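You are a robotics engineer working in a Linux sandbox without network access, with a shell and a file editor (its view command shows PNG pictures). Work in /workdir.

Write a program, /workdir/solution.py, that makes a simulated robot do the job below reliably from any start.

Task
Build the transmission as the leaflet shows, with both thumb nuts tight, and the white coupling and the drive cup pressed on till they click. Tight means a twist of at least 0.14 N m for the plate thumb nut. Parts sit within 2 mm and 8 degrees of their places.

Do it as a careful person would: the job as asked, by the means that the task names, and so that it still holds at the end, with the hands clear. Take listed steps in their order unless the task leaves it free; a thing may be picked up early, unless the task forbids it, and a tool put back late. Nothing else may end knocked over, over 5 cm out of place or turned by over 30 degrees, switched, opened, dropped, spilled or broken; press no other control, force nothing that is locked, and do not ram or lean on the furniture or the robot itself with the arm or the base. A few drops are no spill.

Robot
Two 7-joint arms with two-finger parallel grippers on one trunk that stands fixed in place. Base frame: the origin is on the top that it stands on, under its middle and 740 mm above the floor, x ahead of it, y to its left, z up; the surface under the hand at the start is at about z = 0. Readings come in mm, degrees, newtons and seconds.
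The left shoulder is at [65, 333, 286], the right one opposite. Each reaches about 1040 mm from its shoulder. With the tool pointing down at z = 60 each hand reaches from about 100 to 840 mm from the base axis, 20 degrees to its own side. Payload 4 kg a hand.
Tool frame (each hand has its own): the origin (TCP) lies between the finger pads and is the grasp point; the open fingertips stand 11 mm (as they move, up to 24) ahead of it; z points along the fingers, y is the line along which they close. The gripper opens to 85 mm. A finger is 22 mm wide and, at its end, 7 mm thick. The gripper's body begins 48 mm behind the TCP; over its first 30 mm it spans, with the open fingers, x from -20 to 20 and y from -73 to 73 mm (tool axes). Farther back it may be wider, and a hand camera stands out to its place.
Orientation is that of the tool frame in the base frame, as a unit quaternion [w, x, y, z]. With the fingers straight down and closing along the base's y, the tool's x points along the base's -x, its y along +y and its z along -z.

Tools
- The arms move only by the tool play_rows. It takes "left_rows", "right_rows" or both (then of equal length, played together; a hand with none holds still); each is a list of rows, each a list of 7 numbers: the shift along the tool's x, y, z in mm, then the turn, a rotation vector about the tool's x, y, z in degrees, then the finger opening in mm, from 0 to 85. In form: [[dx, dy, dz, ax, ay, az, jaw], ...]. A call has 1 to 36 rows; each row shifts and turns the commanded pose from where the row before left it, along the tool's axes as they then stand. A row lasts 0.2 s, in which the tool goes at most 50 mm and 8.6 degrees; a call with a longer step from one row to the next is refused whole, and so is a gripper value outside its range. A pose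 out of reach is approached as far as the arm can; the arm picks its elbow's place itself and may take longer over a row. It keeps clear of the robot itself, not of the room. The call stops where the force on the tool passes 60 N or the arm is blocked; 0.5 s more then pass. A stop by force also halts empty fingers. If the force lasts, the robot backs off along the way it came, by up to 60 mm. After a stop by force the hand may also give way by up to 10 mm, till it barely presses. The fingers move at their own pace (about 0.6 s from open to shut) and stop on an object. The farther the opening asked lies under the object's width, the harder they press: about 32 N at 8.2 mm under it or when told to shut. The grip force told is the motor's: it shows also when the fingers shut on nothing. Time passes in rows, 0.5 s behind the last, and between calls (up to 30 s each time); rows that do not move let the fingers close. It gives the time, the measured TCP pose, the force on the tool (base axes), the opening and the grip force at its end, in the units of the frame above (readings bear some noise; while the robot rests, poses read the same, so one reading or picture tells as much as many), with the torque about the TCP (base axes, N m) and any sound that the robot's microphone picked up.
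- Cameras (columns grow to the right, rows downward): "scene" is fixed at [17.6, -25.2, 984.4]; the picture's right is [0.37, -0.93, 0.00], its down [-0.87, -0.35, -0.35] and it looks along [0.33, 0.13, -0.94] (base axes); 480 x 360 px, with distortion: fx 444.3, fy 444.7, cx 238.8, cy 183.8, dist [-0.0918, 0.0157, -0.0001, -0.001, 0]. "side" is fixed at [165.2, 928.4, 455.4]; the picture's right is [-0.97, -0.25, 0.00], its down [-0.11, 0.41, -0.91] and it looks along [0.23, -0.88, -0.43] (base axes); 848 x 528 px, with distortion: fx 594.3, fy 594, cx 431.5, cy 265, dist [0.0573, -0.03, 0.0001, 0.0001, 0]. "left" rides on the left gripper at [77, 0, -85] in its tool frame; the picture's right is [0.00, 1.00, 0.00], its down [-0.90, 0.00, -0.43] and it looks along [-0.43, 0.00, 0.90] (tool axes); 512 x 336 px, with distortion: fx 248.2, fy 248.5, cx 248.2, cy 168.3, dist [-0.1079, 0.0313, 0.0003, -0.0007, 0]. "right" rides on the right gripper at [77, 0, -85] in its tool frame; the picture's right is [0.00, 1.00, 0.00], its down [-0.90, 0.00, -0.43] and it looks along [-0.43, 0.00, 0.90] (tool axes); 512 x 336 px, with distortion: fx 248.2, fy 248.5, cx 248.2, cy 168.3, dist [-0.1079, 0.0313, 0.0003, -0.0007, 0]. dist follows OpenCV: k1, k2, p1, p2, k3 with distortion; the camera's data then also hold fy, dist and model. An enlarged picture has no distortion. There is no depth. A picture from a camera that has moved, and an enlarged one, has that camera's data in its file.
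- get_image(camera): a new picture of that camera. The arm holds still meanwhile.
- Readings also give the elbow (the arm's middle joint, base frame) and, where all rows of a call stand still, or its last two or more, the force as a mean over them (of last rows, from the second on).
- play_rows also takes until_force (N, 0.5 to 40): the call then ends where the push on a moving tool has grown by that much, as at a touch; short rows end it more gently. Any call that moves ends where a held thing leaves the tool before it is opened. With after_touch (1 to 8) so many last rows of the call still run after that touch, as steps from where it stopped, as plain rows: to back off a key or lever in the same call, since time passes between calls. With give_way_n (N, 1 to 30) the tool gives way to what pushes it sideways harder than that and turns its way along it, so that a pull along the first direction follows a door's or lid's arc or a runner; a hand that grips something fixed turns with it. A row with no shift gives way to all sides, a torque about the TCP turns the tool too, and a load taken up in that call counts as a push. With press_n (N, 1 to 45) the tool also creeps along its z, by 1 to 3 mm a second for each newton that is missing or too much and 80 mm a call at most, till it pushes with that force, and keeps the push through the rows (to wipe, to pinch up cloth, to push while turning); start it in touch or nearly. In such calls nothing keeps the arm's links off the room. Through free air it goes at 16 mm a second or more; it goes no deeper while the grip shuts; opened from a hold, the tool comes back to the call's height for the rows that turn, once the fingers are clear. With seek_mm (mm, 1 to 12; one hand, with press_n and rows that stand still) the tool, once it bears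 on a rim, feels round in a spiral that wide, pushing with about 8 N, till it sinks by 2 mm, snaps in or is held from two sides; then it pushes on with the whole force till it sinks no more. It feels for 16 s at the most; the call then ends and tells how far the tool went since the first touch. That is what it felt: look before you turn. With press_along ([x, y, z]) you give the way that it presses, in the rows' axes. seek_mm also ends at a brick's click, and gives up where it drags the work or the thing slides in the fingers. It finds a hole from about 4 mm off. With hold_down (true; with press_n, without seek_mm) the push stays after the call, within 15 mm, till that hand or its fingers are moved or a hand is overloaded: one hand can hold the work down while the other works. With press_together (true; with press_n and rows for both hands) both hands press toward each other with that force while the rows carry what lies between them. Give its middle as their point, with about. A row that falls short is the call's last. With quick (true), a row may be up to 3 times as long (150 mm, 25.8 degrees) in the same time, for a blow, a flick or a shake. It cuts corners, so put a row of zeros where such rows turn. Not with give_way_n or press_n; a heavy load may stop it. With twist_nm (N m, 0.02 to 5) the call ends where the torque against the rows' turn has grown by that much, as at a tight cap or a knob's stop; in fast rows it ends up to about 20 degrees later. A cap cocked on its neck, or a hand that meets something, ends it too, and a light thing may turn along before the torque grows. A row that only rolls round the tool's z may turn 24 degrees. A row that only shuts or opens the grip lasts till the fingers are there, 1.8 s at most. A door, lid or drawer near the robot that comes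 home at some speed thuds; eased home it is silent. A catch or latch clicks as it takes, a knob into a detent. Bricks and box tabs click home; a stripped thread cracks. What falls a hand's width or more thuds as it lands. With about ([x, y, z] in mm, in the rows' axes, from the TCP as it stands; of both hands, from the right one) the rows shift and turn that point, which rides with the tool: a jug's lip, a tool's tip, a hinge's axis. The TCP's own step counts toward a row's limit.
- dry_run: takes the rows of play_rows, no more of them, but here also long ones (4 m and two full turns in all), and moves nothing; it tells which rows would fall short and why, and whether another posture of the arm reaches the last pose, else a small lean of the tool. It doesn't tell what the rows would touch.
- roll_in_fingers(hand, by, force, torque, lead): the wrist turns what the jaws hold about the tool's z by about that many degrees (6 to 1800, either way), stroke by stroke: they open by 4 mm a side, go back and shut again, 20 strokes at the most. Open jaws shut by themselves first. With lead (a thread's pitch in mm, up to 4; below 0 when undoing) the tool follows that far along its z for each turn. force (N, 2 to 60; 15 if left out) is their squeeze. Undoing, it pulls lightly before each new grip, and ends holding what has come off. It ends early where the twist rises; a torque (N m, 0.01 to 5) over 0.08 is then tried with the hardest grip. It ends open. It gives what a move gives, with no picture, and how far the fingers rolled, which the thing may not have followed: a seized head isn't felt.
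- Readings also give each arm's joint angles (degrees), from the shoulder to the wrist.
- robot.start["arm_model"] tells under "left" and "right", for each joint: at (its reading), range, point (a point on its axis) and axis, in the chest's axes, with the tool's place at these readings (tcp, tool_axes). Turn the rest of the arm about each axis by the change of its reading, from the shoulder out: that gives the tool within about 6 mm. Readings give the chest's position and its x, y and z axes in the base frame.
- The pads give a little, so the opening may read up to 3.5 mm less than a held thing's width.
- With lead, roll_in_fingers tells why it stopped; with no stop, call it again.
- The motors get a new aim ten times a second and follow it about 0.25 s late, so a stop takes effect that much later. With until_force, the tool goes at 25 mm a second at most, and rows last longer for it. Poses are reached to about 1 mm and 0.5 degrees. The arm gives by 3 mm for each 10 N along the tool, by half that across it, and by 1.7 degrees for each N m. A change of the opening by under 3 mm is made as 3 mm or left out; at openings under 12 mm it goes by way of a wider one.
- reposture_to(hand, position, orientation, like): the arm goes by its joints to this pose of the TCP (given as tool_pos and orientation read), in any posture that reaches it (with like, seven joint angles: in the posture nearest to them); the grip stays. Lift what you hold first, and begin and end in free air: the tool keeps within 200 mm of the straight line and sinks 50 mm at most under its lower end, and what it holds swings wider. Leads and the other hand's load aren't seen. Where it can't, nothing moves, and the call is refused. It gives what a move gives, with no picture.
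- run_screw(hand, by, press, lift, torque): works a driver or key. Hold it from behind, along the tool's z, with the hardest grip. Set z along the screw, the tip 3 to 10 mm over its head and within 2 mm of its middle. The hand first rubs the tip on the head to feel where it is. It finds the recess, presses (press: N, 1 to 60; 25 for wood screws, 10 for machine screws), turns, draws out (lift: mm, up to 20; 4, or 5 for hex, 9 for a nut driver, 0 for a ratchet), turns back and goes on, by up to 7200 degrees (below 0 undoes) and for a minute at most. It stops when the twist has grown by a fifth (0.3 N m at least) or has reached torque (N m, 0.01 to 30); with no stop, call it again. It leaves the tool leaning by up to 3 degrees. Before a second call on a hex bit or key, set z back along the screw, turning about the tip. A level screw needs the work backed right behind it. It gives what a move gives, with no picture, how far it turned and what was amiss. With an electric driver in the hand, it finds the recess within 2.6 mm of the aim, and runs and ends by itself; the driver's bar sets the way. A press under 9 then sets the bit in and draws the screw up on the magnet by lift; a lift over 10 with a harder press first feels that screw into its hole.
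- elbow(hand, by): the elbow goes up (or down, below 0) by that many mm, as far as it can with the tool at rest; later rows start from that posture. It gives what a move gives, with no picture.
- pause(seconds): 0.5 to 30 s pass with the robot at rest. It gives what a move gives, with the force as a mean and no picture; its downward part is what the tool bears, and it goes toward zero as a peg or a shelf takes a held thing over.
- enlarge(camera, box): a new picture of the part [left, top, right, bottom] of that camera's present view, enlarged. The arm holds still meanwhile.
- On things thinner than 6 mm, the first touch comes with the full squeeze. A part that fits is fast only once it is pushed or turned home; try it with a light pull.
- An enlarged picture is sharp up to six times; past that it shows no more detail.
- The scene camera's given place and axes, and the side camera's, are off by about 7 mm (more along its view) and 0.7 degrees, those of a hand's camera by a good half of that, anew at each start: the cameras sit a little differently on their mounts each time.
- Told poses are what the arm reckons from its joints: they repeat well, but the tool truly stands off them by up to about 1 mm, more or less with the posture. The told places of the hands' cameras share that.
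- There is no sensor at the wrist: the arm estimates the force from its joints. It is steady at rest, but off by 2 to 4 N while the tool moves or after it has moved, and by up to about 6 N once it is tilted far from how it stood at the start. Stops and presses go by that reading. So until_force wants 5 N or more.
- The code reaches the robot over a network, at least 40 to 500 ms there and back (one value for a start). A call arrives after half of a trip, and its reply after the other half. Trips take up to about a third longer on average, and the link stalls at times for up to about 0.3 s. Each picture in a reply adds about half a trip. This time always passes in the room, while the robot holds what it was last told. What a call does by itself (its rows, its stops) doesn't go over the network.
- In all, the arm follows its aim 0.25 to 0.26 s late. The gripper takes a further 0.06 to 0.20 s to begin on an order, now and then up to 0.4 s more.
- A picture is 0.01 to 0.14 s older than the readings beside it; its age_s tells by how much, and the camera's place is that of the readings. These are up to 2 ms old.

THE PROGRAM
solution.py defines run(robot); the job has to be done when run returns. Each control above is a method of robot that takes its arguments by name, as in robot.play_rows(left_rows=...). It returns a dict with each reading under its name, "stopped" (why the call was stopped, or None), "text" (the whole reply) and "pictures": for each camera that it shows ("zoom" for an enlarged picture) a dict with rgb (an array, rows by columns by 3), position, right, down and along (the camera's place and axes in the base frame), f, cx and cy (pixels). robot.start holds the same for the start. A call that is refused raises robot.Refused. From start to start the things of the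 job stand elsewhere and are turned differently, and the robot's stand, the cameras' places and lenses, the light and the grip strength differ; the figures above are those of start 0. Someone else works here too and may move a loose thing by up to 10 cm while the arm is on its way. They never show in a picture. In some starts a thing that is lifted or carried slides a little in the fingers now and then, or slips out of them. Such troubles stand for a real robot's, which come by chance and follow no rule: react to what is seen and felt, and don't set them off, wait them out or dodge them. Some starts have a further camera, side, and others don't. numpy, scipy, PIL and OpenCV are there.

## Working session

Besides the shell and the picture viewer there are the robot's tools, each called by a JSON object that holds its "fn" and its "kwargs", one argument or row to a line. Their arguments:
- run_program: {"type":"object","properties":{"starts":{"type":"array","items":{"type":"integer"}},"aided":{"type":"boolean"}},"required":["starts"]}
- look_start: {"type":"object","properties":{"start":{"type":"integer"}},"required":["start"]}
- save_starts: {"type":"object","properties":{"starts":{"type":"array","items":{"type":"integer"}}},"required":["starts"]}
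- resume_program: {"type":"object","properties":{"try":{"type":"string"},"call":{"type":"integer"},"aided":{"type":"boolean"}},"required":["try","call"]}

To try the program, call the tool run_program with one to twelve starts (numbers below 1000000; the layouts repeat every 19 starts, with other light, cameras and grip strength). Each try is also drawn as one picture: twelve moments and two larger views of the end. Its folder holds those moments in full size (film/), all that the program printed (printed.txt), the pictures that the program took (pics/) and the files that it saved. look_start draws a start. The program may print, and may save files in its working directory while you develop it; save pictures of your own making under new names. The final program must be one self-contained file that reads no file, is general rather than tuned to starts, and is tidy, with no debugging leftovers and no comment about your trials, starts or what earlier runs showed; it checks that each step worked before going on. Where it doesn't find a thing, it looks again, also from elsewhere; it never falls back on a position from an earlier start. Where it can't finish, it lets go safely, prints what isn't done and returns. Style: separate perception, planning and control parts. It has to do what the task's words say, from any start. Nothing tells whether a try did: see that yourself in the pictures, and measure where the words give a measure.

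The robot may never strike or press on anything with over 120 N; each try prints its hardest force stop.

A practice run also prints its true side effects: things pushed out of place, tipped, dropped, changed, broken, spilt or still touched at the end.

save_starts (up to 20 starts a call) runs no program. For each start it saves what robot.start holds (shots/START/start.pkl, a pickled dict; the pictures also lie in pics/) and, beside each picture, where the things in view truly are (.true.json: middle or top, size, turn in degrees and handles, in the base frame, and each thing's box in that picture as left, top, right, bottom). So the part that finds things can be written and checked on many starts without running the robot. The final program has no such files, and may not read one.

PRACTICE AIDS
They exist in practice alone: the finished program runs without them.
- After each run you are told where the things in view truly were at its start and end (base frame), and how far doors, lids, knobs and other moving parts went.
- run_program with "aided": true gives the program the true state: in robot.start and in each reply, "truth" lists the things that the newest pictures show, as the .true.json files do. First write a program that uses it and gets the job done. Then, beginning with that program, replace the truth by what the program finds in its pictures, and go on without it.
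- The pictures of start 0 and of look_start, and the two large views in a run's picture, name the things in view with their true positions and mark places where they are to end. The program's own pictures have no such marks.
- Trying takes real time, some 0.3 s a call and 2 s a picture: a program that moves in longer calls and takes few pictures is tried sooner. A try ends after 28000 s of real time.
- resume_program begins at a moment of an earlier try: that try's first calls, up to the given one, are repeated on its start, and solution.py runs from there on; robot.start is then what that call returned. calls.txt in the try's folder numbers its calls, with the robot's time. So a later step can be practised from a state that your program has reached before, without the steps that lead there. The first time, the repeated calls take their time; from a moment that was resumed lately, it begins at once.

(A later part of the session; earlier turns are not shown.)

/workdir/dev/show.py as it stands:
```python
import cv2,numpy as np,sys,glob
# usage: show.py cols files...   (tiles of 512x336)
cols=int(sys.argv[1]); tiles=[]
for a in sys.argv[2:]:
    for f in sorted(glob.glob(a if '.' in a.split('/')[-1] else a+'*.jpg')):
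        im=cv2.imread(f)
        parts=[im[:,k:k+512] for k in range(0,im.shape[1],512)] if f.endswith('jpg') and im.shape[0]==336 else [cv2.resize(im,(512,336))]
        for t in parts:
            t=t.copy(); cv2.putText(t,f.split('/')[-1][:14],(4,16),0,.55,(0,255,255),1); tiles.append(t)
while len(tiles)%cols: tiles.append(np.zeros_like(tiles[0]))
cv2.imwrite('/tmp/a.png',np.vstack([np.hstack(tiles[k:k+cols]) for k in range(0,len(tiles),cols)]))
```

View /tmp/a.png

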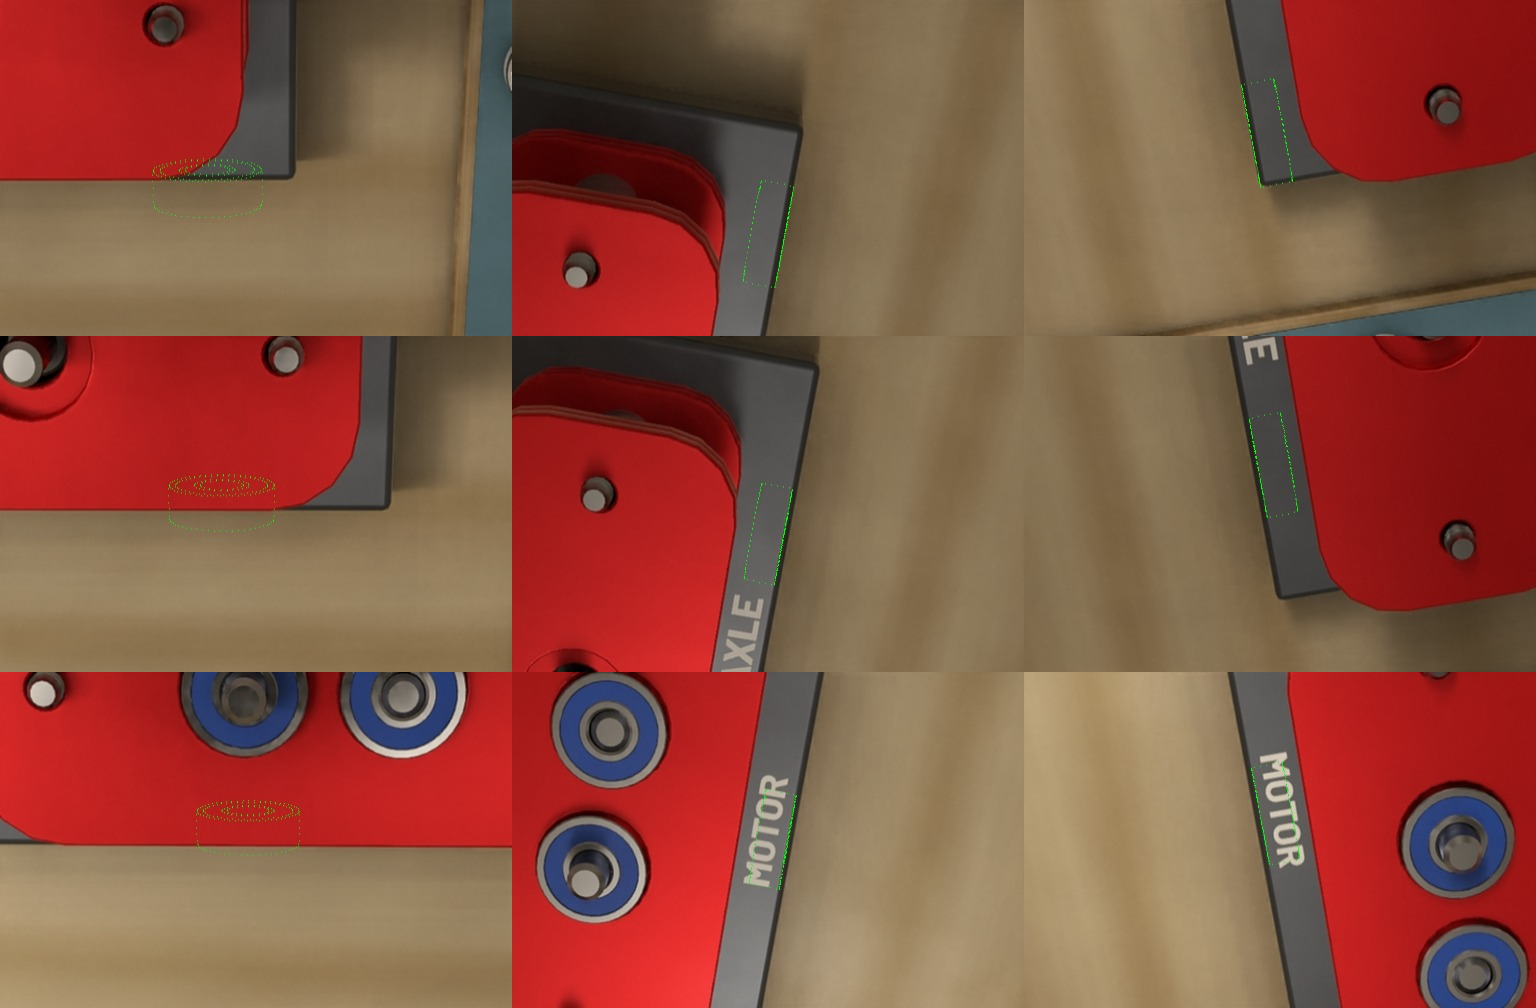

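```bash
cd /workdir; sed -n '72,200p' runs/017_start51/printed.txt | grep -v -E "  (base|hand|there|seat) " | cut -c1-200
```

```text
[279 t560]   touch sleeve over 0.3 [ 0.1  -0.31] F [-0.4 -0.2  3.7]
[285 t568]   slot d060 0.1s sleeve misfit [0.6  0.7  0.72] s0.70 truth[pillar sleeve d[0.5  1.34 0.46] tilt0]
sleeve at the axle end: the sleeve is out of reach
[301 t601]   over d061 8.0s 12 views; missing [] new sleeve [331. 193.  30.] L59 s0.35 ;
[307 t632]   again sleeve d062 1.3s [334.84 180.74  12.63] lean 76.2 hd 155.5 moved [-11.18  -8.46 -13.42] s0.20 
[307 t632] PLAN sleeve at the axle end 21.0s right from [320.3  184.64  16.34] lean 76 tilt 75 w 15.5 open 31.5 cost 11.0 RELAY
[313 t672]   again sleeve d063 1.0s [316.39 163.86  29.38] lean 41.6 hd 76.8 moved [ -1.67 -10.73  24.63] s0.21 
sleeve at the axle end: the sleeve lies otherwise than it seemed
[314 t675] PLAN sleeve at the axle end 1.3s left from [318.63 173.91  40.96] lean 42 tilt 5 w 15.5 open 31.5 cost 3.4 
[320 t693]   again sleeve d064 1.1s [329.31 180.46   0.12] lean 0.0 hd 0.0 moved [ 10.68   6.55 -25.35] s0.22 
sleeve at the axle end: the sleeve lies otherwise than it seemed
sleeve at the axle end: the sleeve is out of reach
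[337 t753]   over d066 2.0s 12 views; missing [] new sleeve [182. 281.   8.] L91 s0.53 T;
[341 t768]   again sleeve d067 0.9s [167.84 275.39  10.68] lean 90.3 hd 179.0 moved [ 0.98 -4.47  2.87] s0.34 truth[pillar sleeve d[ 0.33 -2.89  2.61] tilt90]
[341 t768] PLAN sleeve at the axle end 4.3s left from [183.33 276.11  10.61] lean 90 tilt 50 w 15.5 open 31.5 cost 8.7 
[346 t782]   again sleeve d068 0.4s [197.87 280.18   7.86] lean 90.0 hd 4.6 moved [-0.95  3.45 -2.76] s0.60 truth[pillar sleeve d[-0.62  0.56 -0.15] tilt90]
[364 t822]   touch sleeve over 0.1 [0.25 0.12] F [-0.9 -2.   3.7]
[370 t831]   slot d075 0.1s sleeve misfit [0.56 0.41 1.34] s0.56 truth[pillar sleeve d[ 0.09  1.24 -0.65] tilt180]
[370 t831] PLAN upper plate 0.1s left from [ 397.68 -149.77   20.07] lean 0 tilt 0 w 56 open 72 cost 0.1 
[375 t840]   again upper plate d076 0.1s [ 399.45 -148.51   14.96] lean 0.3 hd -90.5 moved [ 1.78  1.25 -1.11] s0.81 truth[upper plate d[-0.54  1.48 -0.04] tilt0]
[393 t871]   touch upper plate over -0.8 [ 0.19 -0.23] F [-0.5 -1.   2.3]
[399 t879]   slot d083 0.1s upper plate misfit [0.09 0.02 0.44] s0.81 truth[upper plate d[-0.13  1.36  0.06] tilt0]
[399 t879] PLAN upper motor bearing 4.2s right from [295.84 264.5   17.58] lean 0 tilt 0 w 22 open 38 cost 2.4 
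[405 t900]   again bearing d084 0.1s [294.31 262.55  14.02] lean 0.1 hd 0.0 moved [-1.53 -1.96 -0.06] s0.81 truth[sealed bearing d[-1.69 -0.46 -0.48] tilt0]
[423 t931]   touch bearing over 0.1 [-0.01 -0.33] F [ 1.8 -0.6  4.6]
[429 t938]   slot d091 0.1s bearing misfit [0.26 0.07 1.48] s0.82 truth[sealed bearing d[-1.47 -0.53 -0.66] tilt0]
[429 t938] PLAN upper idler bearing 22.4s right from [244.16 376.96  18.11] lean 0 tilt 5 w 22 open 38 cost 3.7 
[434 t969]   again bearing d092 0.1s [242.32 374.4   14.07] lean 0.1 hd -0.0 moved [-1.84 -2.57 -0.54] s0.84 truth[sealed bearing d[-1.68 -0.61 -0.43] tilt0]
[439 t978]   .. play_rows   stopped in row 1 (right hand): the held thing left the tool; the commanded pose is now the
upper idler bearing: the fingers did not get hold of the bearing
[459 t1014]   over d094 1.1s 12 views; missing [] new bearing [249. 377.  18.] L0 s0.77 T;
[459 t1014] PLAN upper idler bearing 41.9s left from [298.82 376.03  17.58] lean 0 tilt -5 w 22 open 38 cost 6.0 
[464 t1055]   again bearing d095 0.1s [298.85 375.91  14.1 ] lean 0.0 hd 0.0 moved [ 0.04 -0.11  0.02] s0.82 truth[sealed bearing d[-0.14  0.91 -0.4 ] tilt0]
[482 t1084]   touch bearing over 0.8 [0.12 0.  ] F [ 0.9 -1.   2.4]
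[488 t1092]   slot d102 0.1s bearing misfit [0.28 0.35 1.87] s0.76 truth[sealed bearing d[-0.89  0.94 -0.42] tilt0]
[488 t1092] PLAN upper axle bearing 22.4s right from [248.58 376.61  17.68] lean 0 tilt 5 w 22 open 38 cost 6.9 
[494 t1128]   again bearing d103 0.1s [246.96 374.65  13.99] lean 0.0 hd 0.0 moved [-1.62 -1.96 -0.18] s0.84 truth[sealed bearing d[-1.04 -0.35 -0.51] tilt0]
upper axle bearing: the fingers did not get hold of the bearing
[519 t1173]   over d105 0.9s 12 views; missing [] new bearing [250. 376.  18.] L0 s0.78 T;
[519 t1173] PLAN upper axle bearing 22.9s right from [250.05 375.57  17.7 ] lean 0 tilt 5 w 22 open 38 cost 6.8 
[525 t1213]   again bearing d106 0.1s [248.63 373.58  14.02] lean 0.1 hd 0.0 moved [-1.42 -1.99 -0.19] s0.83 truth[sealed bearing d[-1.36 -0.43 -0.48] tilt0]
[534 t1230]   .. reposture_to   stopped (right hand): the held thing left the tool; the commanded pose is now the measured
upper axle bearing: the right arm was stopped: stopped (right hand): the held thing left the tool; the commanded pose is now the measured one
[551 t1260]   over d109 0.8s 12 views; missing [] new bearing [265. 290.  11.] L0 s0.64 T;
[551 t1260] PLAN upper axle bearing 0.7s right from [265.19 289.54  11.31] lean 0 tilt 0 w 22 open 38 cost 0.1 
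[556 t1272]   again bearing d110 0.1s [265.38 289.45   6.88] lean 0.0 hd 0.0 moved [ 0.2  -0.08 -0.93] s0.67 truth[sealed bearing d[-1.62 -0.55 -0.62] tilt180]
[574 t1302]   touch bearing over 1.9 [0.44 0.06] F [0.2 0.  3.2]
[580 t1310]   slot d117 0.1s bearing misfit [ 0.27 -0.07  1.25] s0.75 truth[sealed bearing d[-1.35 -0.06 -0.62] tilt180]
[580 t1310] PLAN thumb nut at the motor end 5.5s left from [ 162.52 -271.2     6.95] lean 0 tilt -15 w 20 open 36 cost 4.9 
[586 t1330]   again thumb nut d118 0.1s [ 163.76 -270.56    0.09] lean 0.0 hd -0.0 moved [ 1.23  0.63 -0.36] s0.57 truth[plate thumb nut d[-0.24  0.44 -0.41] tilt0]
[604 t1358]   touch thumb nut over 5.8 [ 0.2  -0.29] F [ 0.5 -1.4  1.4]
[605 t1374]   .. play_rows   stopped in row 3 (left hand): it sank and bears again, or is held from two sides; the comm
[605 t1374]   touch thumb nut over 3.4 [-2.28  0.65] F [ 0.3 -2.8  0.4]
[607 t1377] VISIT thumb nut at the motor end 0.6s left
[612 t1384]   slot d125 0.1s thumb nut misfit [0.3  5.42 1.85] s0.63 truth[plate thumb nut d[0.47 0.65 0.24] tilt0]
[616 t1454]   .. roll_in_fingers 1000.0  None
[617 t1524]   .. roll_in_fingers 890.0  None
[618 t1546]   .. roll_in_fingers 72.0  the twist at the wrist rose to the torque asked for
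[619 t1558]   .. roll_in_fingers 2.0  the twist at the wrist rose to the torque asked for
[626 t1578]   slot d127 0.1s thumb nut misfit [ 0.46 -0.65  0.94] s0.67 truth[plate thumb nut d[-0.14  0.89  0.3 ] tilt0]
[626 t1578] PLAN thumb nut at the axle end 4.6s left from [ 117.33 -236.02    6.78] lean 0 tilt -22 w 20 open 36 cost 4.2 
[631 t1592]   again thumb nut d128 0.1s [ 119.39 -234.8     0.37] lean 0.0 hd 0.0 moved [2.05 1.23 0.09] s0.63 truth[plate thumb nut d[-0.61  1.2  -0.13] tilt0]
thumb nut at the axle end: the thumb nut has been moved
[653 t1628]   over d131 14.8s 12 views; missing ['thumb nut'] new 
[696 t1704]   over d133 8.0s 32 views; missing [] new thumb nut [ 124. -287.    7.] L0 s0.65 T;
[696 t1704] PLAN thumb nut at the axle end 6.6s left from [ 123.51 -286.71    6.67] lean 0 tilt -30 w 20 open 36 cost 9.1 
[702 t1736]   again thumb nut d134 0.1s [ 125.09 -285.66    0.37] lean 0.0 hd 0.0 moved [1.58 1.05 0.2 ] s0.67 truth[plate thumb nut d[-0.91  0.34 -0.13] tilt0]
[720 t1766]   touch thumb nut over 6.1 [ 0.31 -0.74] F [ 2.9 -2.  -0.6]
[721 t1784]   touch thumb nut over 6.1 [-2.23 -0.46] F [-0.9 -1.2  8.6]
[723 t1787] VISIT thumb nut at the axle end 0.6s left
[729 t1796]   slot d141 0.1s thumb nut misfit [0.44 5.26 0.48] s0.61 truth[plate thumb nut d[-0.05  0.4   0.23] tilt0]
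[733 t1866]   .. roll_in_fingers 990.0  None
[734 t1936]   .. roll_in_fingers 900.0  None
[735 t1959]   .. roll_in_fingers 72.0  the twist at the wrist rose to the torque asked for
[736 t1971]   .. roll_in_fingers 2.0  the twist at the wrist rose to the torque asked for
[743 t1990]   slot d143 0.1s thumb nut misfit [0.5  0.12 0.64] s0.58 truth[plate thumb nut d[-0.42  0.43  0.67] tilt0]
```

```bash
cd /workdir; cat dev/rp.py; sed -n '156,206p' runs/017_start42/printed.txt | grep -v -E "  (base|hand|there|seat) " | cut -c1-200
```

```text
# replay helpers: load debug pkls
import sys, pickle, glob, os, time
sys.path.insert(0,'/tmp')
_src=''.join(open(f).read() for f in sorted(glob.glob('/workdir/src/*.py')))
_dbg=open('/workdir/dev/t_debug.py').read()
_dbg=_dbg[_dbg.index('def _plain'):_dbg.index('_keep0 =')]
open('/tmp/sol_all.py','w').write(_src+_dbg.replace('_plain','plain').replace('_unplain','unplain'))
from sol_all import *
import sol_all
np.set_printoptions(precision=2,suppress=True,linewidth=180)
class Cam:
    def __init__(s,d): s.correction,s.wood,s.mount=d['corr'],d['wood'],d['mount']
def view(d):
    t=d['told']; v=View(dict(rgb=cv2.imdecode(d['jpg'],1),f=d['f'],cx=d['centre'][0],cy=d['centre'][1],right=t[:3,0],down=t[:3,1],along=t[:3,2],position=t[:3,3]),Cam(d),unplain(d['blockers']))
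    return v
def load(pat):
    f=sorted(glob.glob(pat if pat.endswith(('pkl','pk')) else '/workdir/runs/'+pat+'*.pkl'))[-1]
    o=pickle.load(open(f,'rb')); args=unplain(o['args'])
    args=[view(a[1]) if isinstance(a,tuple) and a[0]=='view' else a for a in args]
    return [view(d) for d in o['views']], args
def draw(v,items,hid=()):
    im=v.rgb.copy()
    for sh,pose,col in items:
        for x,y in v.project(v.outline(sh,pose,hid)[0]): im[int(round(y)),int(round(x))]=col
    return cv2.resize(im,(512,336))
def montage(ims,cols=3,name='/tmp/a.png'):
    ims=list(ims)
    while len(ims)%cols: ims.append(np.zeros_like(ims[0]))
    cv2.imwrite(name,np.vstack([np.hstack(ims[k:k+cols]) for k in range(0,len(ims),cols)])[...,::-1])
def pp(p): return None if p is None else f'{p.kind.name} {p.middle.round(1)} L{lean(p.pose):.0f} s{p.score:.2f}'
[505 t1057]   slot d119 0.1s thumb nut misfit [ 0.87 -0.65  0.91] s0.61 truth[plate thumb nut d[ 0.29  0.42 -0.29] tilt0]
[505 t1057] PLAN thumb nut at the axle end 0.5s left from [ 224.84 -292.69   13.35] lean 0 tilt 0 w 20 open 36 cost 0.0 
[510 t1065]   again thumb nut d120 0.1s [ 224.78 -292.19    7.28] lean 0.0 hd -0.0 moved [-0.06  0.5   0.43] s0.54 truth[plate thumb nut d[-0.22 -0.19 -0.22] tilt0]
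[528 t1092]   touch thumb nut over 5.4 [-0.02  0.02] F [ 2.3 -1.6  0.8]
[529 t1105]   .. play_rows   stopped in row 3 (left hand): it sank and bears again, or is held from two sides; the comm
[529 t1105]   touch thumb nut over 4.6 [-4.05  0.48] F [1.2 1.  0. ]
[535 t1112]   touch thumb nut over 5.3 [0.13 0.53] F [ 1.8  0.3 -0.2]
[536 t1120]   .. play_rows   stopped in row 3 (left hand): it sank and bears again, or is held from two sides; the comm
[536 t1120]   touch thumb nut over 4.2 [-3.65  0.19] F [ 1.3  0.1 -1.1]
[542 t1128]   touch thumb nut over 5.0 [-0.25  0.26] F [1.8 0.8 0.1]
[543 t1140]   .. play_rows   stopped in row 3 (left hand): it sank and bears again, or is held from two sides; the comm
[543 t1140]   touch thumb nut over 3.4 [-5.59  0.4 ] F [1.7 2.2 0.8]
[549 t1148]   touch thumb nut over 4.3 [-0.04  0.1 ] F [ 1.5 -0.7  2.2]
[550 t1156]   .. play_rows   stopped in row 3 (left hand): it sank and bears again, or is held from two sides; the comm
[550 t1156]   touch thumb nut over 3.1 [-4.96  0.48] F [0.4 0.5 0.6]
[556 t1164]   touch thumb nut over 4.0 [ 0.3  -0.19] F [0.3 1.2 0.2]
[558 t1167] VISIT thumb nut at the axle end 0.6s left
[563 t1172]   slot d135 0.1s thumb nut misfit [3.9  0.85 0.3 ] s0.08 truth[plate thumb nut d[-4.81 -1.58 -2.28] tilt26]
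thumb nut at the axle end: the thumb nut is not in its place
[579 t1196]   over d137 11.8s 12 views; missing [] new thumb nut [277. -46.  73.] L27 s0.54 T;
[585 t1231]   again thumb nut d138 0.6s [274.74 -46.96  67.25] lean 25.8 hd 24.9 moved [-0.08  0.23  0.35] s0.57 truth[plate thumb nut d[-0.62  0.05  0.1 ] tilt26]
[585 t1231] PLAN thumb nut at the axle end 0.5s left from [277.38 -45.95  73.1 ] lean 26 tilt 0 w 20 open 36 cost 0.9 
[590 t1242]   again thumb nut d139 0.5s [275.11 -46.47  66.98] lean 26.2 hd 21.2 moved [ 0.42  0.45 -0.28] s0.53 truth[plate thumb nut d[-0.19  0.5  -0.19] tilt26]
[608 t1266]   touch thumb nut over 5.5 [-0.33  0.13] F [5.1 4.3 1. ]
[609 t1275]   .. play_rows   stopped in row 3 (left hand): it sank and bears again, or is held from two sides; the comm
[609 t1275]   touch thumb nut over 4.9 [1.31 0.41] F [ 3.   1.6 -0.4]
[611 t1278] VISIT thumb nut at the axle end 0.6s left
[616 t1284]   slot d146 0.1s thumb nut misfit [0.37 5.57 1.27] s0.66 truth[plate thumb nut d[-0.09  0.49  0.12] tilt0]
[620 t1353]   .. roll_in_fingers 1010.0  None
```

```bash
cd /workdir; grep -E "^(43[4-9]|44[0-3]|49[4-9]|50[0-2]|52[5-9]|53[0-5]) " runs/017_start51/log.txt | cut -c1-260; python3 dev/show.py 3 runs/017_start51/d092 runs/017_start51/d093 runs/017_start51/d107 runs/017_start51/d108 runs/017_start51/d104
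```

```text
435 t971.2 play_rows right [-3.01 -1.07 -0.07  0.    0.23 -0.1 ] 38.0 {} -> [243.3 372.4 128.5] F[ 0.3 -1.7  1.2] M[-0.01  0.01  0.07] w38.4 {}
436 t973.0 play_rows right [-6.78 -0.05 76.77 -0.09 -0.07  0.09] 38.0 {} -> [242.9 372.4  49.8] F[-0.9 -1.2  3.2] M[0.03 0.01 0.03] w38.4 {}
438 t975.5 play_rows right [-0.67  0.08  8.47  0.03  0.   -0.05] 38.0 {'until_force': 6.0} -> [243.1 373.1  42. ] F[ 0.8 -0.4  2.8] M[-0.15  0.2   0.04] w38.4 {}
439 t977.9 play_rows right [0. 0. 0. 0. 0. 0.] 13.0 {} -> [242.9 374.2  45.3] F[-0.1 -1.2  1.6] M[0.02 0.03 0.08] w12.5 {'stopped': 'stopped in row 1 (right hand): the held thing left the tool; the commanded pose is now the measured one', 'stopped in row 1 (ri
440 t979.4 play_rows right [0. 0. 0. 0. 0. 0.] 38.0 {} -> [242.9 374.3  45.2] F[ 0.2 -0.9  0.8] M[0.04 0.07 0.08] w38.4 {}
441 t980.6 play_rows right [0. 0. 0. 0. 0. 0.] 38.0 {} -> [242.9 374.3  45.3] F[ 0.3 -0.9  0.9] M[0.03 0.07 0.09] w38.4 {}
442 t982.8 play_rows right [  7.34   0.03 -81.33   0.     0.    -0.  ] 38.0 {} -> [242.1 373.2 127.1] F[0.4 0.  1.8] M[ 0.03  0.19 -0.1 ] w38.4 {}
443 t987.8 reposture_to right   {} -> [ 522.9 -328.3  712. ] F[-1.1 -0.4  0.7] M[ 0.15 -0.06 -0.12] w38.4 {}
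495 t1130.3 play_rows right [-2.38  0.13 -0.34 -0.09  0.03 -0.02] 38.0 {} -> [246.4 373.6 127.6] F[ 1.6 -0.5  2.6] M[-0.09  0.36 -0.1 ] w38.4 {}
496 t1132.2 play_rows right [-6.65  0.13 76.83 -0.06  0.02 -0.01] 38.0 {} -> [246.3 373.8  50.8] F[ 0.8 -0.3  2.1] M[-0.07 -0.01 -0.06] w38.4 {}
498 t1134.7 play_rows right [-0.8   0.1   8.63  0.08  0.02 -0.03] 38.0 {'until_force': 6.0} -> [246.5 373.2  42.2] F[ 0.7 -2.1  2.7] M[0.21 0.01 0.06] w38.4 {}
499 t1136.5 play_rows right [0. 0. 0. 0. 0. 0.] 13.0 {} -> [246.4 374.5  45.1] F[-0.2 -1.8  6.5] M[ 0.17 -0.08  0.14] w12.5 {}
500 t1138.6 play_rows right [0. 0. 0. 0. 0. 0.] 38.0 {} -> [246.4 374.4  45. ] F[-0.4 -0.9  2.7] M[-0.03 -0.2   0.12] w38.4 {}
501 t1139.9 play_rows right [0. 0. 0. 0. 0. 0.] 38.0 {} -> [246.5 374.4  45.3] F[-0.4 -0.8  2.9] M[-0.04 -0.2   0.11] w38.4 {}
502 t1142.1 play_rows right [  7.24   0.02 -81.28  -0.    -0.     0.  ] 38.0 {} -> [246.7 373.7 123.6] F[0.6 0.3 1.1] M[-0.19  0.01 -0.17] w38.4 {}
526 t1215.2 play_rows right [-1.63 -1.93  0.19 -0.03  0.08  0.02] 38.0 {} -> [250.1 372.5 128.5] F[-0.3 -0.1  1.5] M[-0.04 -0.1  -0.19] w38.4 {}
527 t1217.0 play_rows right [-7.07  0.07 77.03 -0.05  0.    0.01] 38.0 {} -> [250.5 371.5  49.5] F[ 0.3 -0.7  2. ] M[-0.12  0.1   0.11] w38.4 {}
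529 t1219.6 play_rows right [-0.64  0.03  8.38 -0.01  0.05  0.01] 38.0 {'until_force': 6.0} -> [250.5 371.7  41.1] F[1.2 0.5 1.7] M[-0.11  0.19  0.07] w38.4 {}
530 t1221.8 play_rows right [0. 0. 0. 0. 0. 0.] 13.0 {} -> [250.7 371.9  41.9] F[1.7 0.5 1.9] M[-0.09  0.25  0.06] w21.6 {}
531 t1223.5 play_rows right [  1.07  -0.01 -11.95  -0.     0.    -0.  ] 13.0 {} -> [250.6 371.4  53.3] F[ 0.9 -0.4  1.2] M[ 0.01  0.18 -0.08] w21.6 {}
532 t1225.5 play_rows right [  6.57  -0.08 -73.51   0.     0.    -0.  ] 13.0 {} -> [250.4 371.7 127.1] F[ 0.4 -0.5  1.1] M[ 0.02  0.18 -0.12] w21.6 {}
534 t1229.6 reposture_to right   {} -> [273.9 271.8 136.7] F[ 0.1 -0.2  0.8] M[-0.09 -0.08 -0.07] w10.3 {'stopped': 'stopped (right hand): the held thing left the tool; the commanded pose is now the measured one', 'stopped (right hand)': 'the held thing left t
535 t1230.9 play_rows right [0. 0. 0. 0. 0. 0.] 13.0 {} -> [272.9 272.4 136.2] F[ 0.5 -1.3  0.2] M[ 0.08 -0.03 -0.08] w13.7 {}
```

View /tmp/a.png

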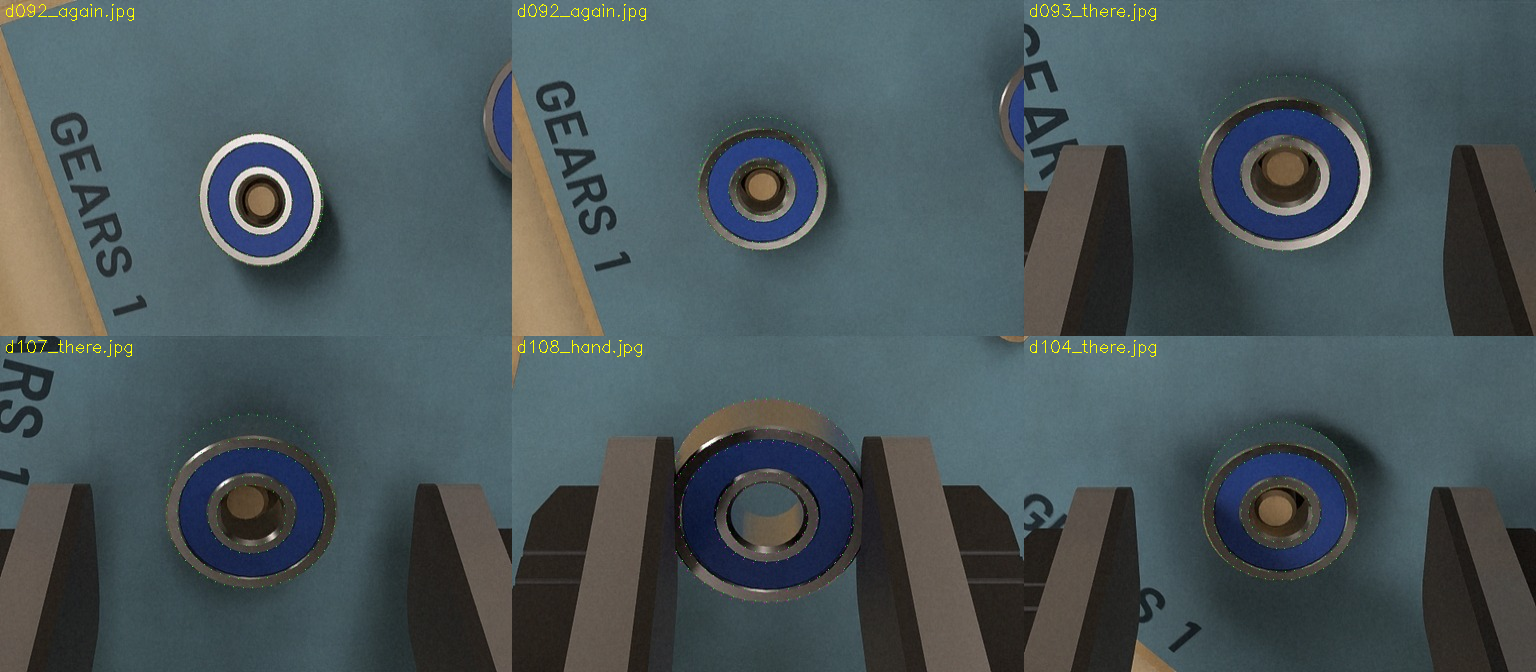

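```bash
cd /workdir; cat dev/st2.py; python3 dev/st2.py 017 | tail -20; echo; grep -h -A2 -E "touch (thumb nut|drive cup|coupling|sleeve|upper plate)" runs/017_*/printed.txt | grep touch | sed -E 's/^\[[0-9]+ t[0-9]+\] +touch //; s/ F .*//' | awk '{k=$1$2; a[k]=a[k] " | " $0} END{for(k in a){gsub(/(thumb nut|drive cup|coupling|sleeve|upper plate) over/,"",a[k]); print k, a[k]}}' | cut -c1-1800
```

```text
import re,sys,glob,collections,numpy as np
np.set_printoptions(precision=2,suppress=True,linewidth=220)
R=collections.defaultdict(list)
V=lambda s: np.array(s.split(),float)
for d in sys.argv[1:]:
  for f in sorted(glob.glob(f'/workdir/runs/{d}*/printed.txt')):
    cur=None
    for l in open(f):
        m=re.search(r'PLAN .* (left|right) from \[(.*?)\] lean (\d+) tilt (\S+)',l)
        if m: cur=dict(hand=m[1],lean=int(m[3]),tilt=float(m[4]),h=[],run=f.split('/')[-2],wide=V(m[2]))
        m=re.search(r'again (.*) d\d+ \S+ \[(.*?)\] lean',l)
        if m and cur: cur['kind']=m[1]; cur['again']=V(m[2])
        m=re.search(r'there True \[(.*?)\]',l)
        if m and cur: cur['there']=V(m[1])
        m=re.search(r'hand d\d+ \S+ foot \[(.*?)\] change \[(.*?)\]',l)
        if m and cur: cur['h'].append((V(m[1]),V(m[2])))
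        m=re.search(r'touch (.*) over (\S+)',l)
        if m and cur and len(cur['h'])>=2: cur['over']=float(m[2]); R[cur['kind']].append(cur); cur=None
for k,rs in R.items():
    rs=[r for r in rs if r['lean']<5 and abs(r['tilt'])<6]
    if not rs: continue
    q=lambda a: f'{np.median(a,0)}±{1.48*np.median(abs(a-np.median(a,0)),0)}'
    print(k,len(rs),'z mod7 again',q(np.array([[(r['again'][2]+3.5)%7-3.5,(r['there'][2]+3.5)%7-3.5] for r in rs])),'\n    ch1',q(np.array([r['h'][0][1] for r in rs])),'ch2',q(np.array([r['h'][1][1] for r in rs])),'\n    foot',q(np.array([r['h'][1][0] for r in rs])),'over',q(np.array([[r['over']] for r in rs])))
for r in R['bearing']:
    if abs(r['tilt'])<6: print(r['run'][9:],r['hand'][0],f"{r['there'][2]:.1f} foot {r['h'][1][0]} over {r['over']} tip {r['over']+r['h'][1][0][2]-24.1-4:.1f}",end=' | ')
    foot [ 0.42 -0.26 61.43]±[0.62 0.21 0.15] over [0.]±[0.3]
large gear 11 z mod7 again [0.06 0.08]±[0.09 0.07] 
    ch1 [ 0.21 -0.04 -0.03]±[0.4  0.19 0.06] ch2 [0.05 0.01 0.  ]±[0.13 0.03 0.06] 
    foot [-0.26 -0.03 64.08]±[0.34 0.24 0.59] over [-0.2]±[0.3]
sleeve 14 z mod7 again [0.08 0.13]±[0.13 0.09] 
    ch1 [-0.03  0.07 -0.02]±[0.27 0.13 0.05] ch2 [0.04 0.01 0.01]±[0.04 0.02 0.03] 
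    foot [-0.27  0.1  41.39]±[0.43 0.14 0.4 ] over [0.25]±[0.52]
upper plate 12 z mod7 again [0.97 0.96]±[0.15 0.11] 
    ch1 [ 0.12 -0.04  0.18]±[0.21 0.3  0.17] ch2 [ 0.01 -0.02 -0.03]±[0.03 0.03 0.04] 
    foot [ 0.04 -0.09 20.11]±[0.21 0.32 0.41] over [-0.45]±[0.22]
thumb nut 18 z mod7 again [0.18 0.07]±[0.21 0.15] 
    ch1 [-0.16  0.17 -0.02]±[0.19 0.11 0.03] ch2 [-0.01  0.03  0.01]±[0.04 0.04 0.01] 
    foot [-0.04  0.21 29.26]±[0.56 0.14 0.28] over [5.4]±[0.15]
drive cup 11 z mod7 again [0.05 0.05]±[0.09 0.15] 
    ch1 [-0.21  0.24 -0.05]±[0.22 0.19 0.06] ch2 [-0.02  0.01  0.02]±[0.01 0.03 0.01] 
    foot [ 0.    0.26 33.44]±[0.61 0.18 0.3 ] over [1.8]±[0.15]
coupling 7 z mod7 again [0.04 0.09]±[0.24 0.12] 
    ch1 [-0.04  0.19 -0.02]±[0.13 0.24 0.06] ch2 [ 0.01  0.01 -0.02]±[0.   0.01 0.04] 
    foot [-0.04  0.19 26.71]±[0.33 0.27 0.12] over [5.5]±[0.15]
39 r 13.8 foot [-0.44  0.23 27.06] over 1.2 tip 0.2 | 39 r 13.9 foot [ 0.63  0.26 26.62] over 2.2 tip 0.7 | 39 r 13.9 foot [-0.06  0.27 27.12] over 2.2 tip 1.2 | 39 r 14.0 foot [-0.26  0.32 27.57] over 0.6 tip 0.1 | 39 r 13.9 foot [ 0.15  0.31 27.44] over 1.0 tip 0.3 | 39 r 13.8 foot [ 0.06  0.27 26.69] over 2.1 tip 0.7 | 41 r 13.9 foot [ 0.12 -0.08 26.31] over 2.6 tip 0.8 | 41 r 14.1 foot [ 0.11 -0.19 26.73] over 1.6 tip 0.2 | 41 r -0.0 foot [-0.14 -0.19 26.99] over 1.6 tip 0.5 | 41 r -0.0 foot [-0.14 -0.15 26.63] over 1.7 tip 0.2 | 41 r -0.1 foot [-0.22 -0.11 26.49] over 1.8 tip 0.2 | 41 r 0.0 foot [-0.01 -0.12 27.53] over 0.7 tip 0.1 | 42 r 14.0 foot [ 0.15  0.09 26.79] over 4.1 tip 2.8 | 42 r 14.0 foot [ 0.12  0.13 27.61] over 0.8 tip 0.3 | 42 r 14.0 foot [ 0.35  0.1  26.42] over 2.2 tip 0.5 | 42 r 14.1 foot [-0.02  0.17 26.94] over 1.8 tip 0.6 | 42 r 13.9 foot [-0.23  0.16 26.85] over 2.0 tip 0.8 | 42 r 13.9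 foot [ 0.15  0.19 27.91] over 2.5 tip 2.3 | 43 l 14.0 foot [-0.69 -0.13 26.91] over 2.8 tip 1.6 | 43 r 14.0 foot [ 0.44  0.24 26.96] over 1.0 tip -0.1 | 43 r 14.0 foot [-0.53  0.21 25.88] over 2.2 tip -0.0 | 43 r 14.0 foot [-0.16  0.27 27.02] over 1.1 tip 0.0 | 43 r 14.1 foot [ 0.12  0.28 26.95] over 1.0 tip -0.2 | 43 r 14.1 foot [-0.42  0.25 26.94] over 0.9 tip -0.3 | 45 l 14.2 foot [-0.27 -0.16 26.92] over 1.5 tip 0.3 | 45 r 14.1 foot [-1.39  0.   26.92] over 1.8 tip 0.6 | 45 r 14.1 foot [-0.62 -0.07 26.58] over 1.4 tip -0.1 | 45 r 14.2 foot [-0.19  0.14 26.92] over 1.3 tip 0.1 | 45 r 14.1 foot [-0.09  0.16 26.91] over 1.3 tip 0.1 | 45 r 14.3 foot [-0.07  0.17 27.79] over 2.6 tip 2.3 | 46 r 14.1 foot [-0.38  0.43 26.56] over 1.5 tip -0.0 | 46 r 14.2 foot [-0.47  0.32 27.33] over 1.0 tip 0.2 | 46 r 14.2 foot [-0.02  0.31 26.71] over 1.9 tip 0.5 | 46 r 14.1 foot [-0.58  0.39 26.75] over 1.6 tip 0.2 | 46 r 14.2 foot [ 0.13  0.47 27.68] over 1.9 tip 1.5 | 47 r 14.2 foot [-0.62  0.02 27.27] over 0.7 tip -0.1 | 47 r 14.2 foot [-0.74  0.05 27.35] over 0.9 tip 0.1 | 47 r 14.1 foot [-0.21  0.01 26.59] over 1.8 tip 0.3 | 47 r 14.0 foot [-0.34  0.05 27.71] over 1.2 tip 0.8 | 47 r 14.1 foot [-0.06  0.06 26.82] over 1.8 tip 0.5 | 47 r 14.1 foot [-0.08  0.06 27.17] over 0.9 tip -0.0 | 48 r 14.0 foot [ 0.22  0.29 27.28] over 1.1 tip 0.3 | 48 r 14.0 foot [-0.37  0.22 27.21] over 1.3 tip 0.4 | 48 r 13.9 foot [-0.82  0.21 27.01] over 1.4 tip 0.3 | 48 r 13.9 foot [-0.67  0.32 27.03] over 1.7 tip 0.6 | 48 r 14.1 foot [-0.3  0.3 26.9] over 1.5 tip 0.3 | 48 r 13.9 foot [-0.13  0.3  26.91] over 1.7 tip 0.5 | 49 l 13.8 foot [ 0.47  0.01 26.7 ] over 3.0 tip 1.6 | 49 r 14.0 foot [-0.5   0.31 26.94] over 1.0 tip -0.2 | 49 r 14.1 foot [-1.14  0.27 27.36] over 3.2 tip 2.5 | 49 r 14.1 foot [-0.29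  0.24 26.95] over 1.2 tip 0.0 | 49 r 14.0 foot [-0.29  0.22 27.03] over 1.4 tip 0.3 | 49 r 14.0 foot [ 0.02  0.22 26.98] over 1.5 tip 0.4 | 50 l 14.0 foot [-0.5   0.37 26.84] over 3.9 tip 2.6 | 50 r 14.0 foot [-0.1   0.1  27.62] over 0.1 tip -0.4 | 50 r 14.3 foot [-0.35  0.04 26.63] over 1.3 tip -0.2 | 50 r 14.0 foot [-0.44  0.04 27.41] over 0.4 tip -0.3 | 50 r 14.2 foot [ 0.01  0.02 27.17] over 1.1 tip 0.2 | 50 r 14.1 foot [-0.12  0.   27.54] over 0.5 tip -0.1 | 51 r 14.0 foot [-0.    0.2  27.05] over 0.8 tip -0.2 | 51 r 13.8 foot [ 0.07  0.19 26.66] over 2.7 tip 1.3 | 51 r 14.0 foot [-0.09  0.22 26.61] over 1.8 tip 0.3 | 51 r 14.1 foot [-0.    0.28 27.38] over 0.1 tip -0.6 | 51 l 14.2 foot [-0.01  0.4  28.32] over 0.8 tip 1.0 | 51 r 6.8 foot [ 0.68  0.31 26.43] over 1.9 tip 0.2 | 52 l 14.0 foot [-0.23  0.03 26.67] over 3.6 tip 2.2 | 52 l 14.1 foot [ 0.21  0.12 27.02] over 0.8 tip -0.3 | 52 l 14.0 foot [ 0.09  0.17 26.86] over 0.8 tip -0.4 | 52 r 14.2 foot [-0.03 -0.14 26.88] over 1.7 tip 0.5 | 52 r 14.1 foot [ 0.04 -0.15 26.8 ] over 1.4 tip 0.1 | 52 r 14.0 foot [-0.47 -0.16 27.09] over 1.4 tip 0.4 | 
upperplate  |  -0.4 [0.52 0.43] |  -0.5 [ 0.18 -0.12] |  -0.5 [ 0.16 -0.47] |  -0.1 [0.36 0.24] |  -0.6 [-0.19  0.51] |  -0.4 [0.21 0.41] |  -0.2 [0.14 0.38] |  -0.1 [-0.21  0.13] |  -0.3 [ 0.2  -0.13] |  -0.5 [0.4  0.33] |  -0.8 [ 0.19 -0.23] |  -0.7 [0.55 0.06]
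sleeveover  |  0.9 [-0.12 -1.07] |  -0.1 [-0.45 -0.29] |  0.5 [ 0.98 -0.38] |  0.3 [ 0.18 -0.26] |  0.4 [ 0.02 -0.16] |  -0.1 [ 0.04 -0.19] |  0.0 [0.14 0.37] |  0.8 [-0.09  0.73] |  -0.7 [-0.32 -0.13] |  -0.0 [-0.   -0.06] |  0.7 [ 0.21 -0.16] |  0.4 [-0.45  0.54] |  -0.3 [-0.45 -0.39] |  0.6 [0.15 0.5 ] |  0.1 [0.   0.17] |  -0.7 [0.54 0.1 ] |  44.0 [ 0.04 -0.04] |  0.6 [-0.41 -0.36] |  0.4 [ 0.3  -0.07] |  0.2 [ 0.12 -0.24] |  -0.2 [0.51 0.18] |  0.3 [ 0.1  -0.31] |  0.1 [0.25 0.12] |  -0.1 [-0.28 -0.32] |  0.3 [-0.3  -0.37]
drivecup  |  1.4 [ 0.43 -0.69] |  2.2 [ 0.36 -0.42] |  1.7 [0.06 0.03] |  1.7 [ 0.66 -0.14] |  2.0 [ 0.28 -0.55] |  1.8 [0.21 0.11] |  2.5 [-0.04 -0.79] |  1.8 [ 0.28 -0.2 ] |  1.8 [ 0.41 -0.13] |  2.6 [ 0.12 -0.62] |  1.7 [ 0.18 -0.28] |  2.0 [ 0.31 -0.49]
couplingover  |  6.0 [-0.05 -0.7 ] |  2.6 [-0.34 -1.52] |  5.5 [0.43 0.8 ] |  2.7 [ 0.15 -1.59] |  5.5 [ 0.05 -0.21] |  2.0 [-0.09  1.78] |  5.6 [ 0.24 -0.19] |  2.3 [ 1.6  -2.19] |  5.6 [ 0.5 -0.5] |  1.6 [-0.79  0.44] |  4.1 [ 0.84 -0.5 ] |  5.9 [ 0.24 -1.05] |  2.4 [-0.2  -1.61] |  5.4 [ 0.27 -0.63] |  3.1 [1.81 1.26] |  5.4 [-0.04 -0.46] |  1.5 [ 0.19 -1.88] |  5.6 [0.16 0.31] |  2.6 [-0.4   1.99] |  5.9 [ 0.45 -0.54] |  2.0 [ 1.91 -0.02] |  5.5 [0.56 0.01] |  -0.1 [ 0.59 -1.17]
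thumbnut  |  5.5 [0.05 0.39] |  5.0 [0.06 0.38] |  5.2 [0.15 0.38] |  4.4 [0.66 0.6 ] |  5.4 [0.23 0.38] |  4.5 [0.4  0.53] |  5.5 [ 0.23 -0.75] |  5.0 [-0.8 -1.2] |  5.1 [ 0.03 -0.15] |  4.8 [ 0.12 -0.25] |  5.4 [-0.02  0.02] |  4.6 [-4.05  0.48] |  5.3 [0.13 0.53] |  4.2 [-3.65  0.19] |  5.0 [-0.25  0.26] |  3.4 [-5.59  0.4 ] |  4.3 [-0.04  0.1 ] |  3.1 [-4.96  0.48] |  4.0 [ 0.3  -0.19] |  5.5 [-0.33  0.13] |  4.9 [1.31 0.41] |  5.4 [ 0.05 -0.1 ] |  4.9 [0.46 0.22] |  6.2 [0.06 0.  ] |  4.4 [ 0.51 -0.92] |  5.4 [0.08 0.17] |  3.8 [ 0.62 -1.05] |  5.1 [-0.21 -0.7 ] |  4.1 [-0.39 -0.55] |  5.4 [0.28 0.59] |  4.8 [-0.07  0.65] |  5.4 [0.   0.22] |  4.6 [0.17 0.12] |  5.4 [0.63 0.16] |  4.3 [0.72 0.24] |  6.1 [0.   0.28] |  5.9 [ 0.17 -0.03] |  6.8 [ 0.34 -0.19] |  5.4 [0.41 0.12] |  5.3 [ 0.08 -0.11] |  4.8 [ 0.32 -0.13] |  5.1 [ 0.66 -0.08] |  3.7 [ 0.31 -0.15] |  5.5 [ 0.18 -0.04] |  3.7 [ 0.72 -0.27] |  5.9 [-0.    0.09] |  5.1 [ 0.17 -0.26] |  5.4 [0.41 0.08] |  3.9 [ 0.44 -0.67] |  5.8 [ 0.2  -0.29] |  3.4 [-2.28  0.65] |  6.1 [ 0.31 -0.74] |  6.1 [-2.23 -0.46] |  5.3 [ 0.13 -0.3 ] |  4.6 [ 0.19 -0.56] |  5.6 [ 0.13 -0.41] |  4.1 [-0.04 -0.7 ]
```

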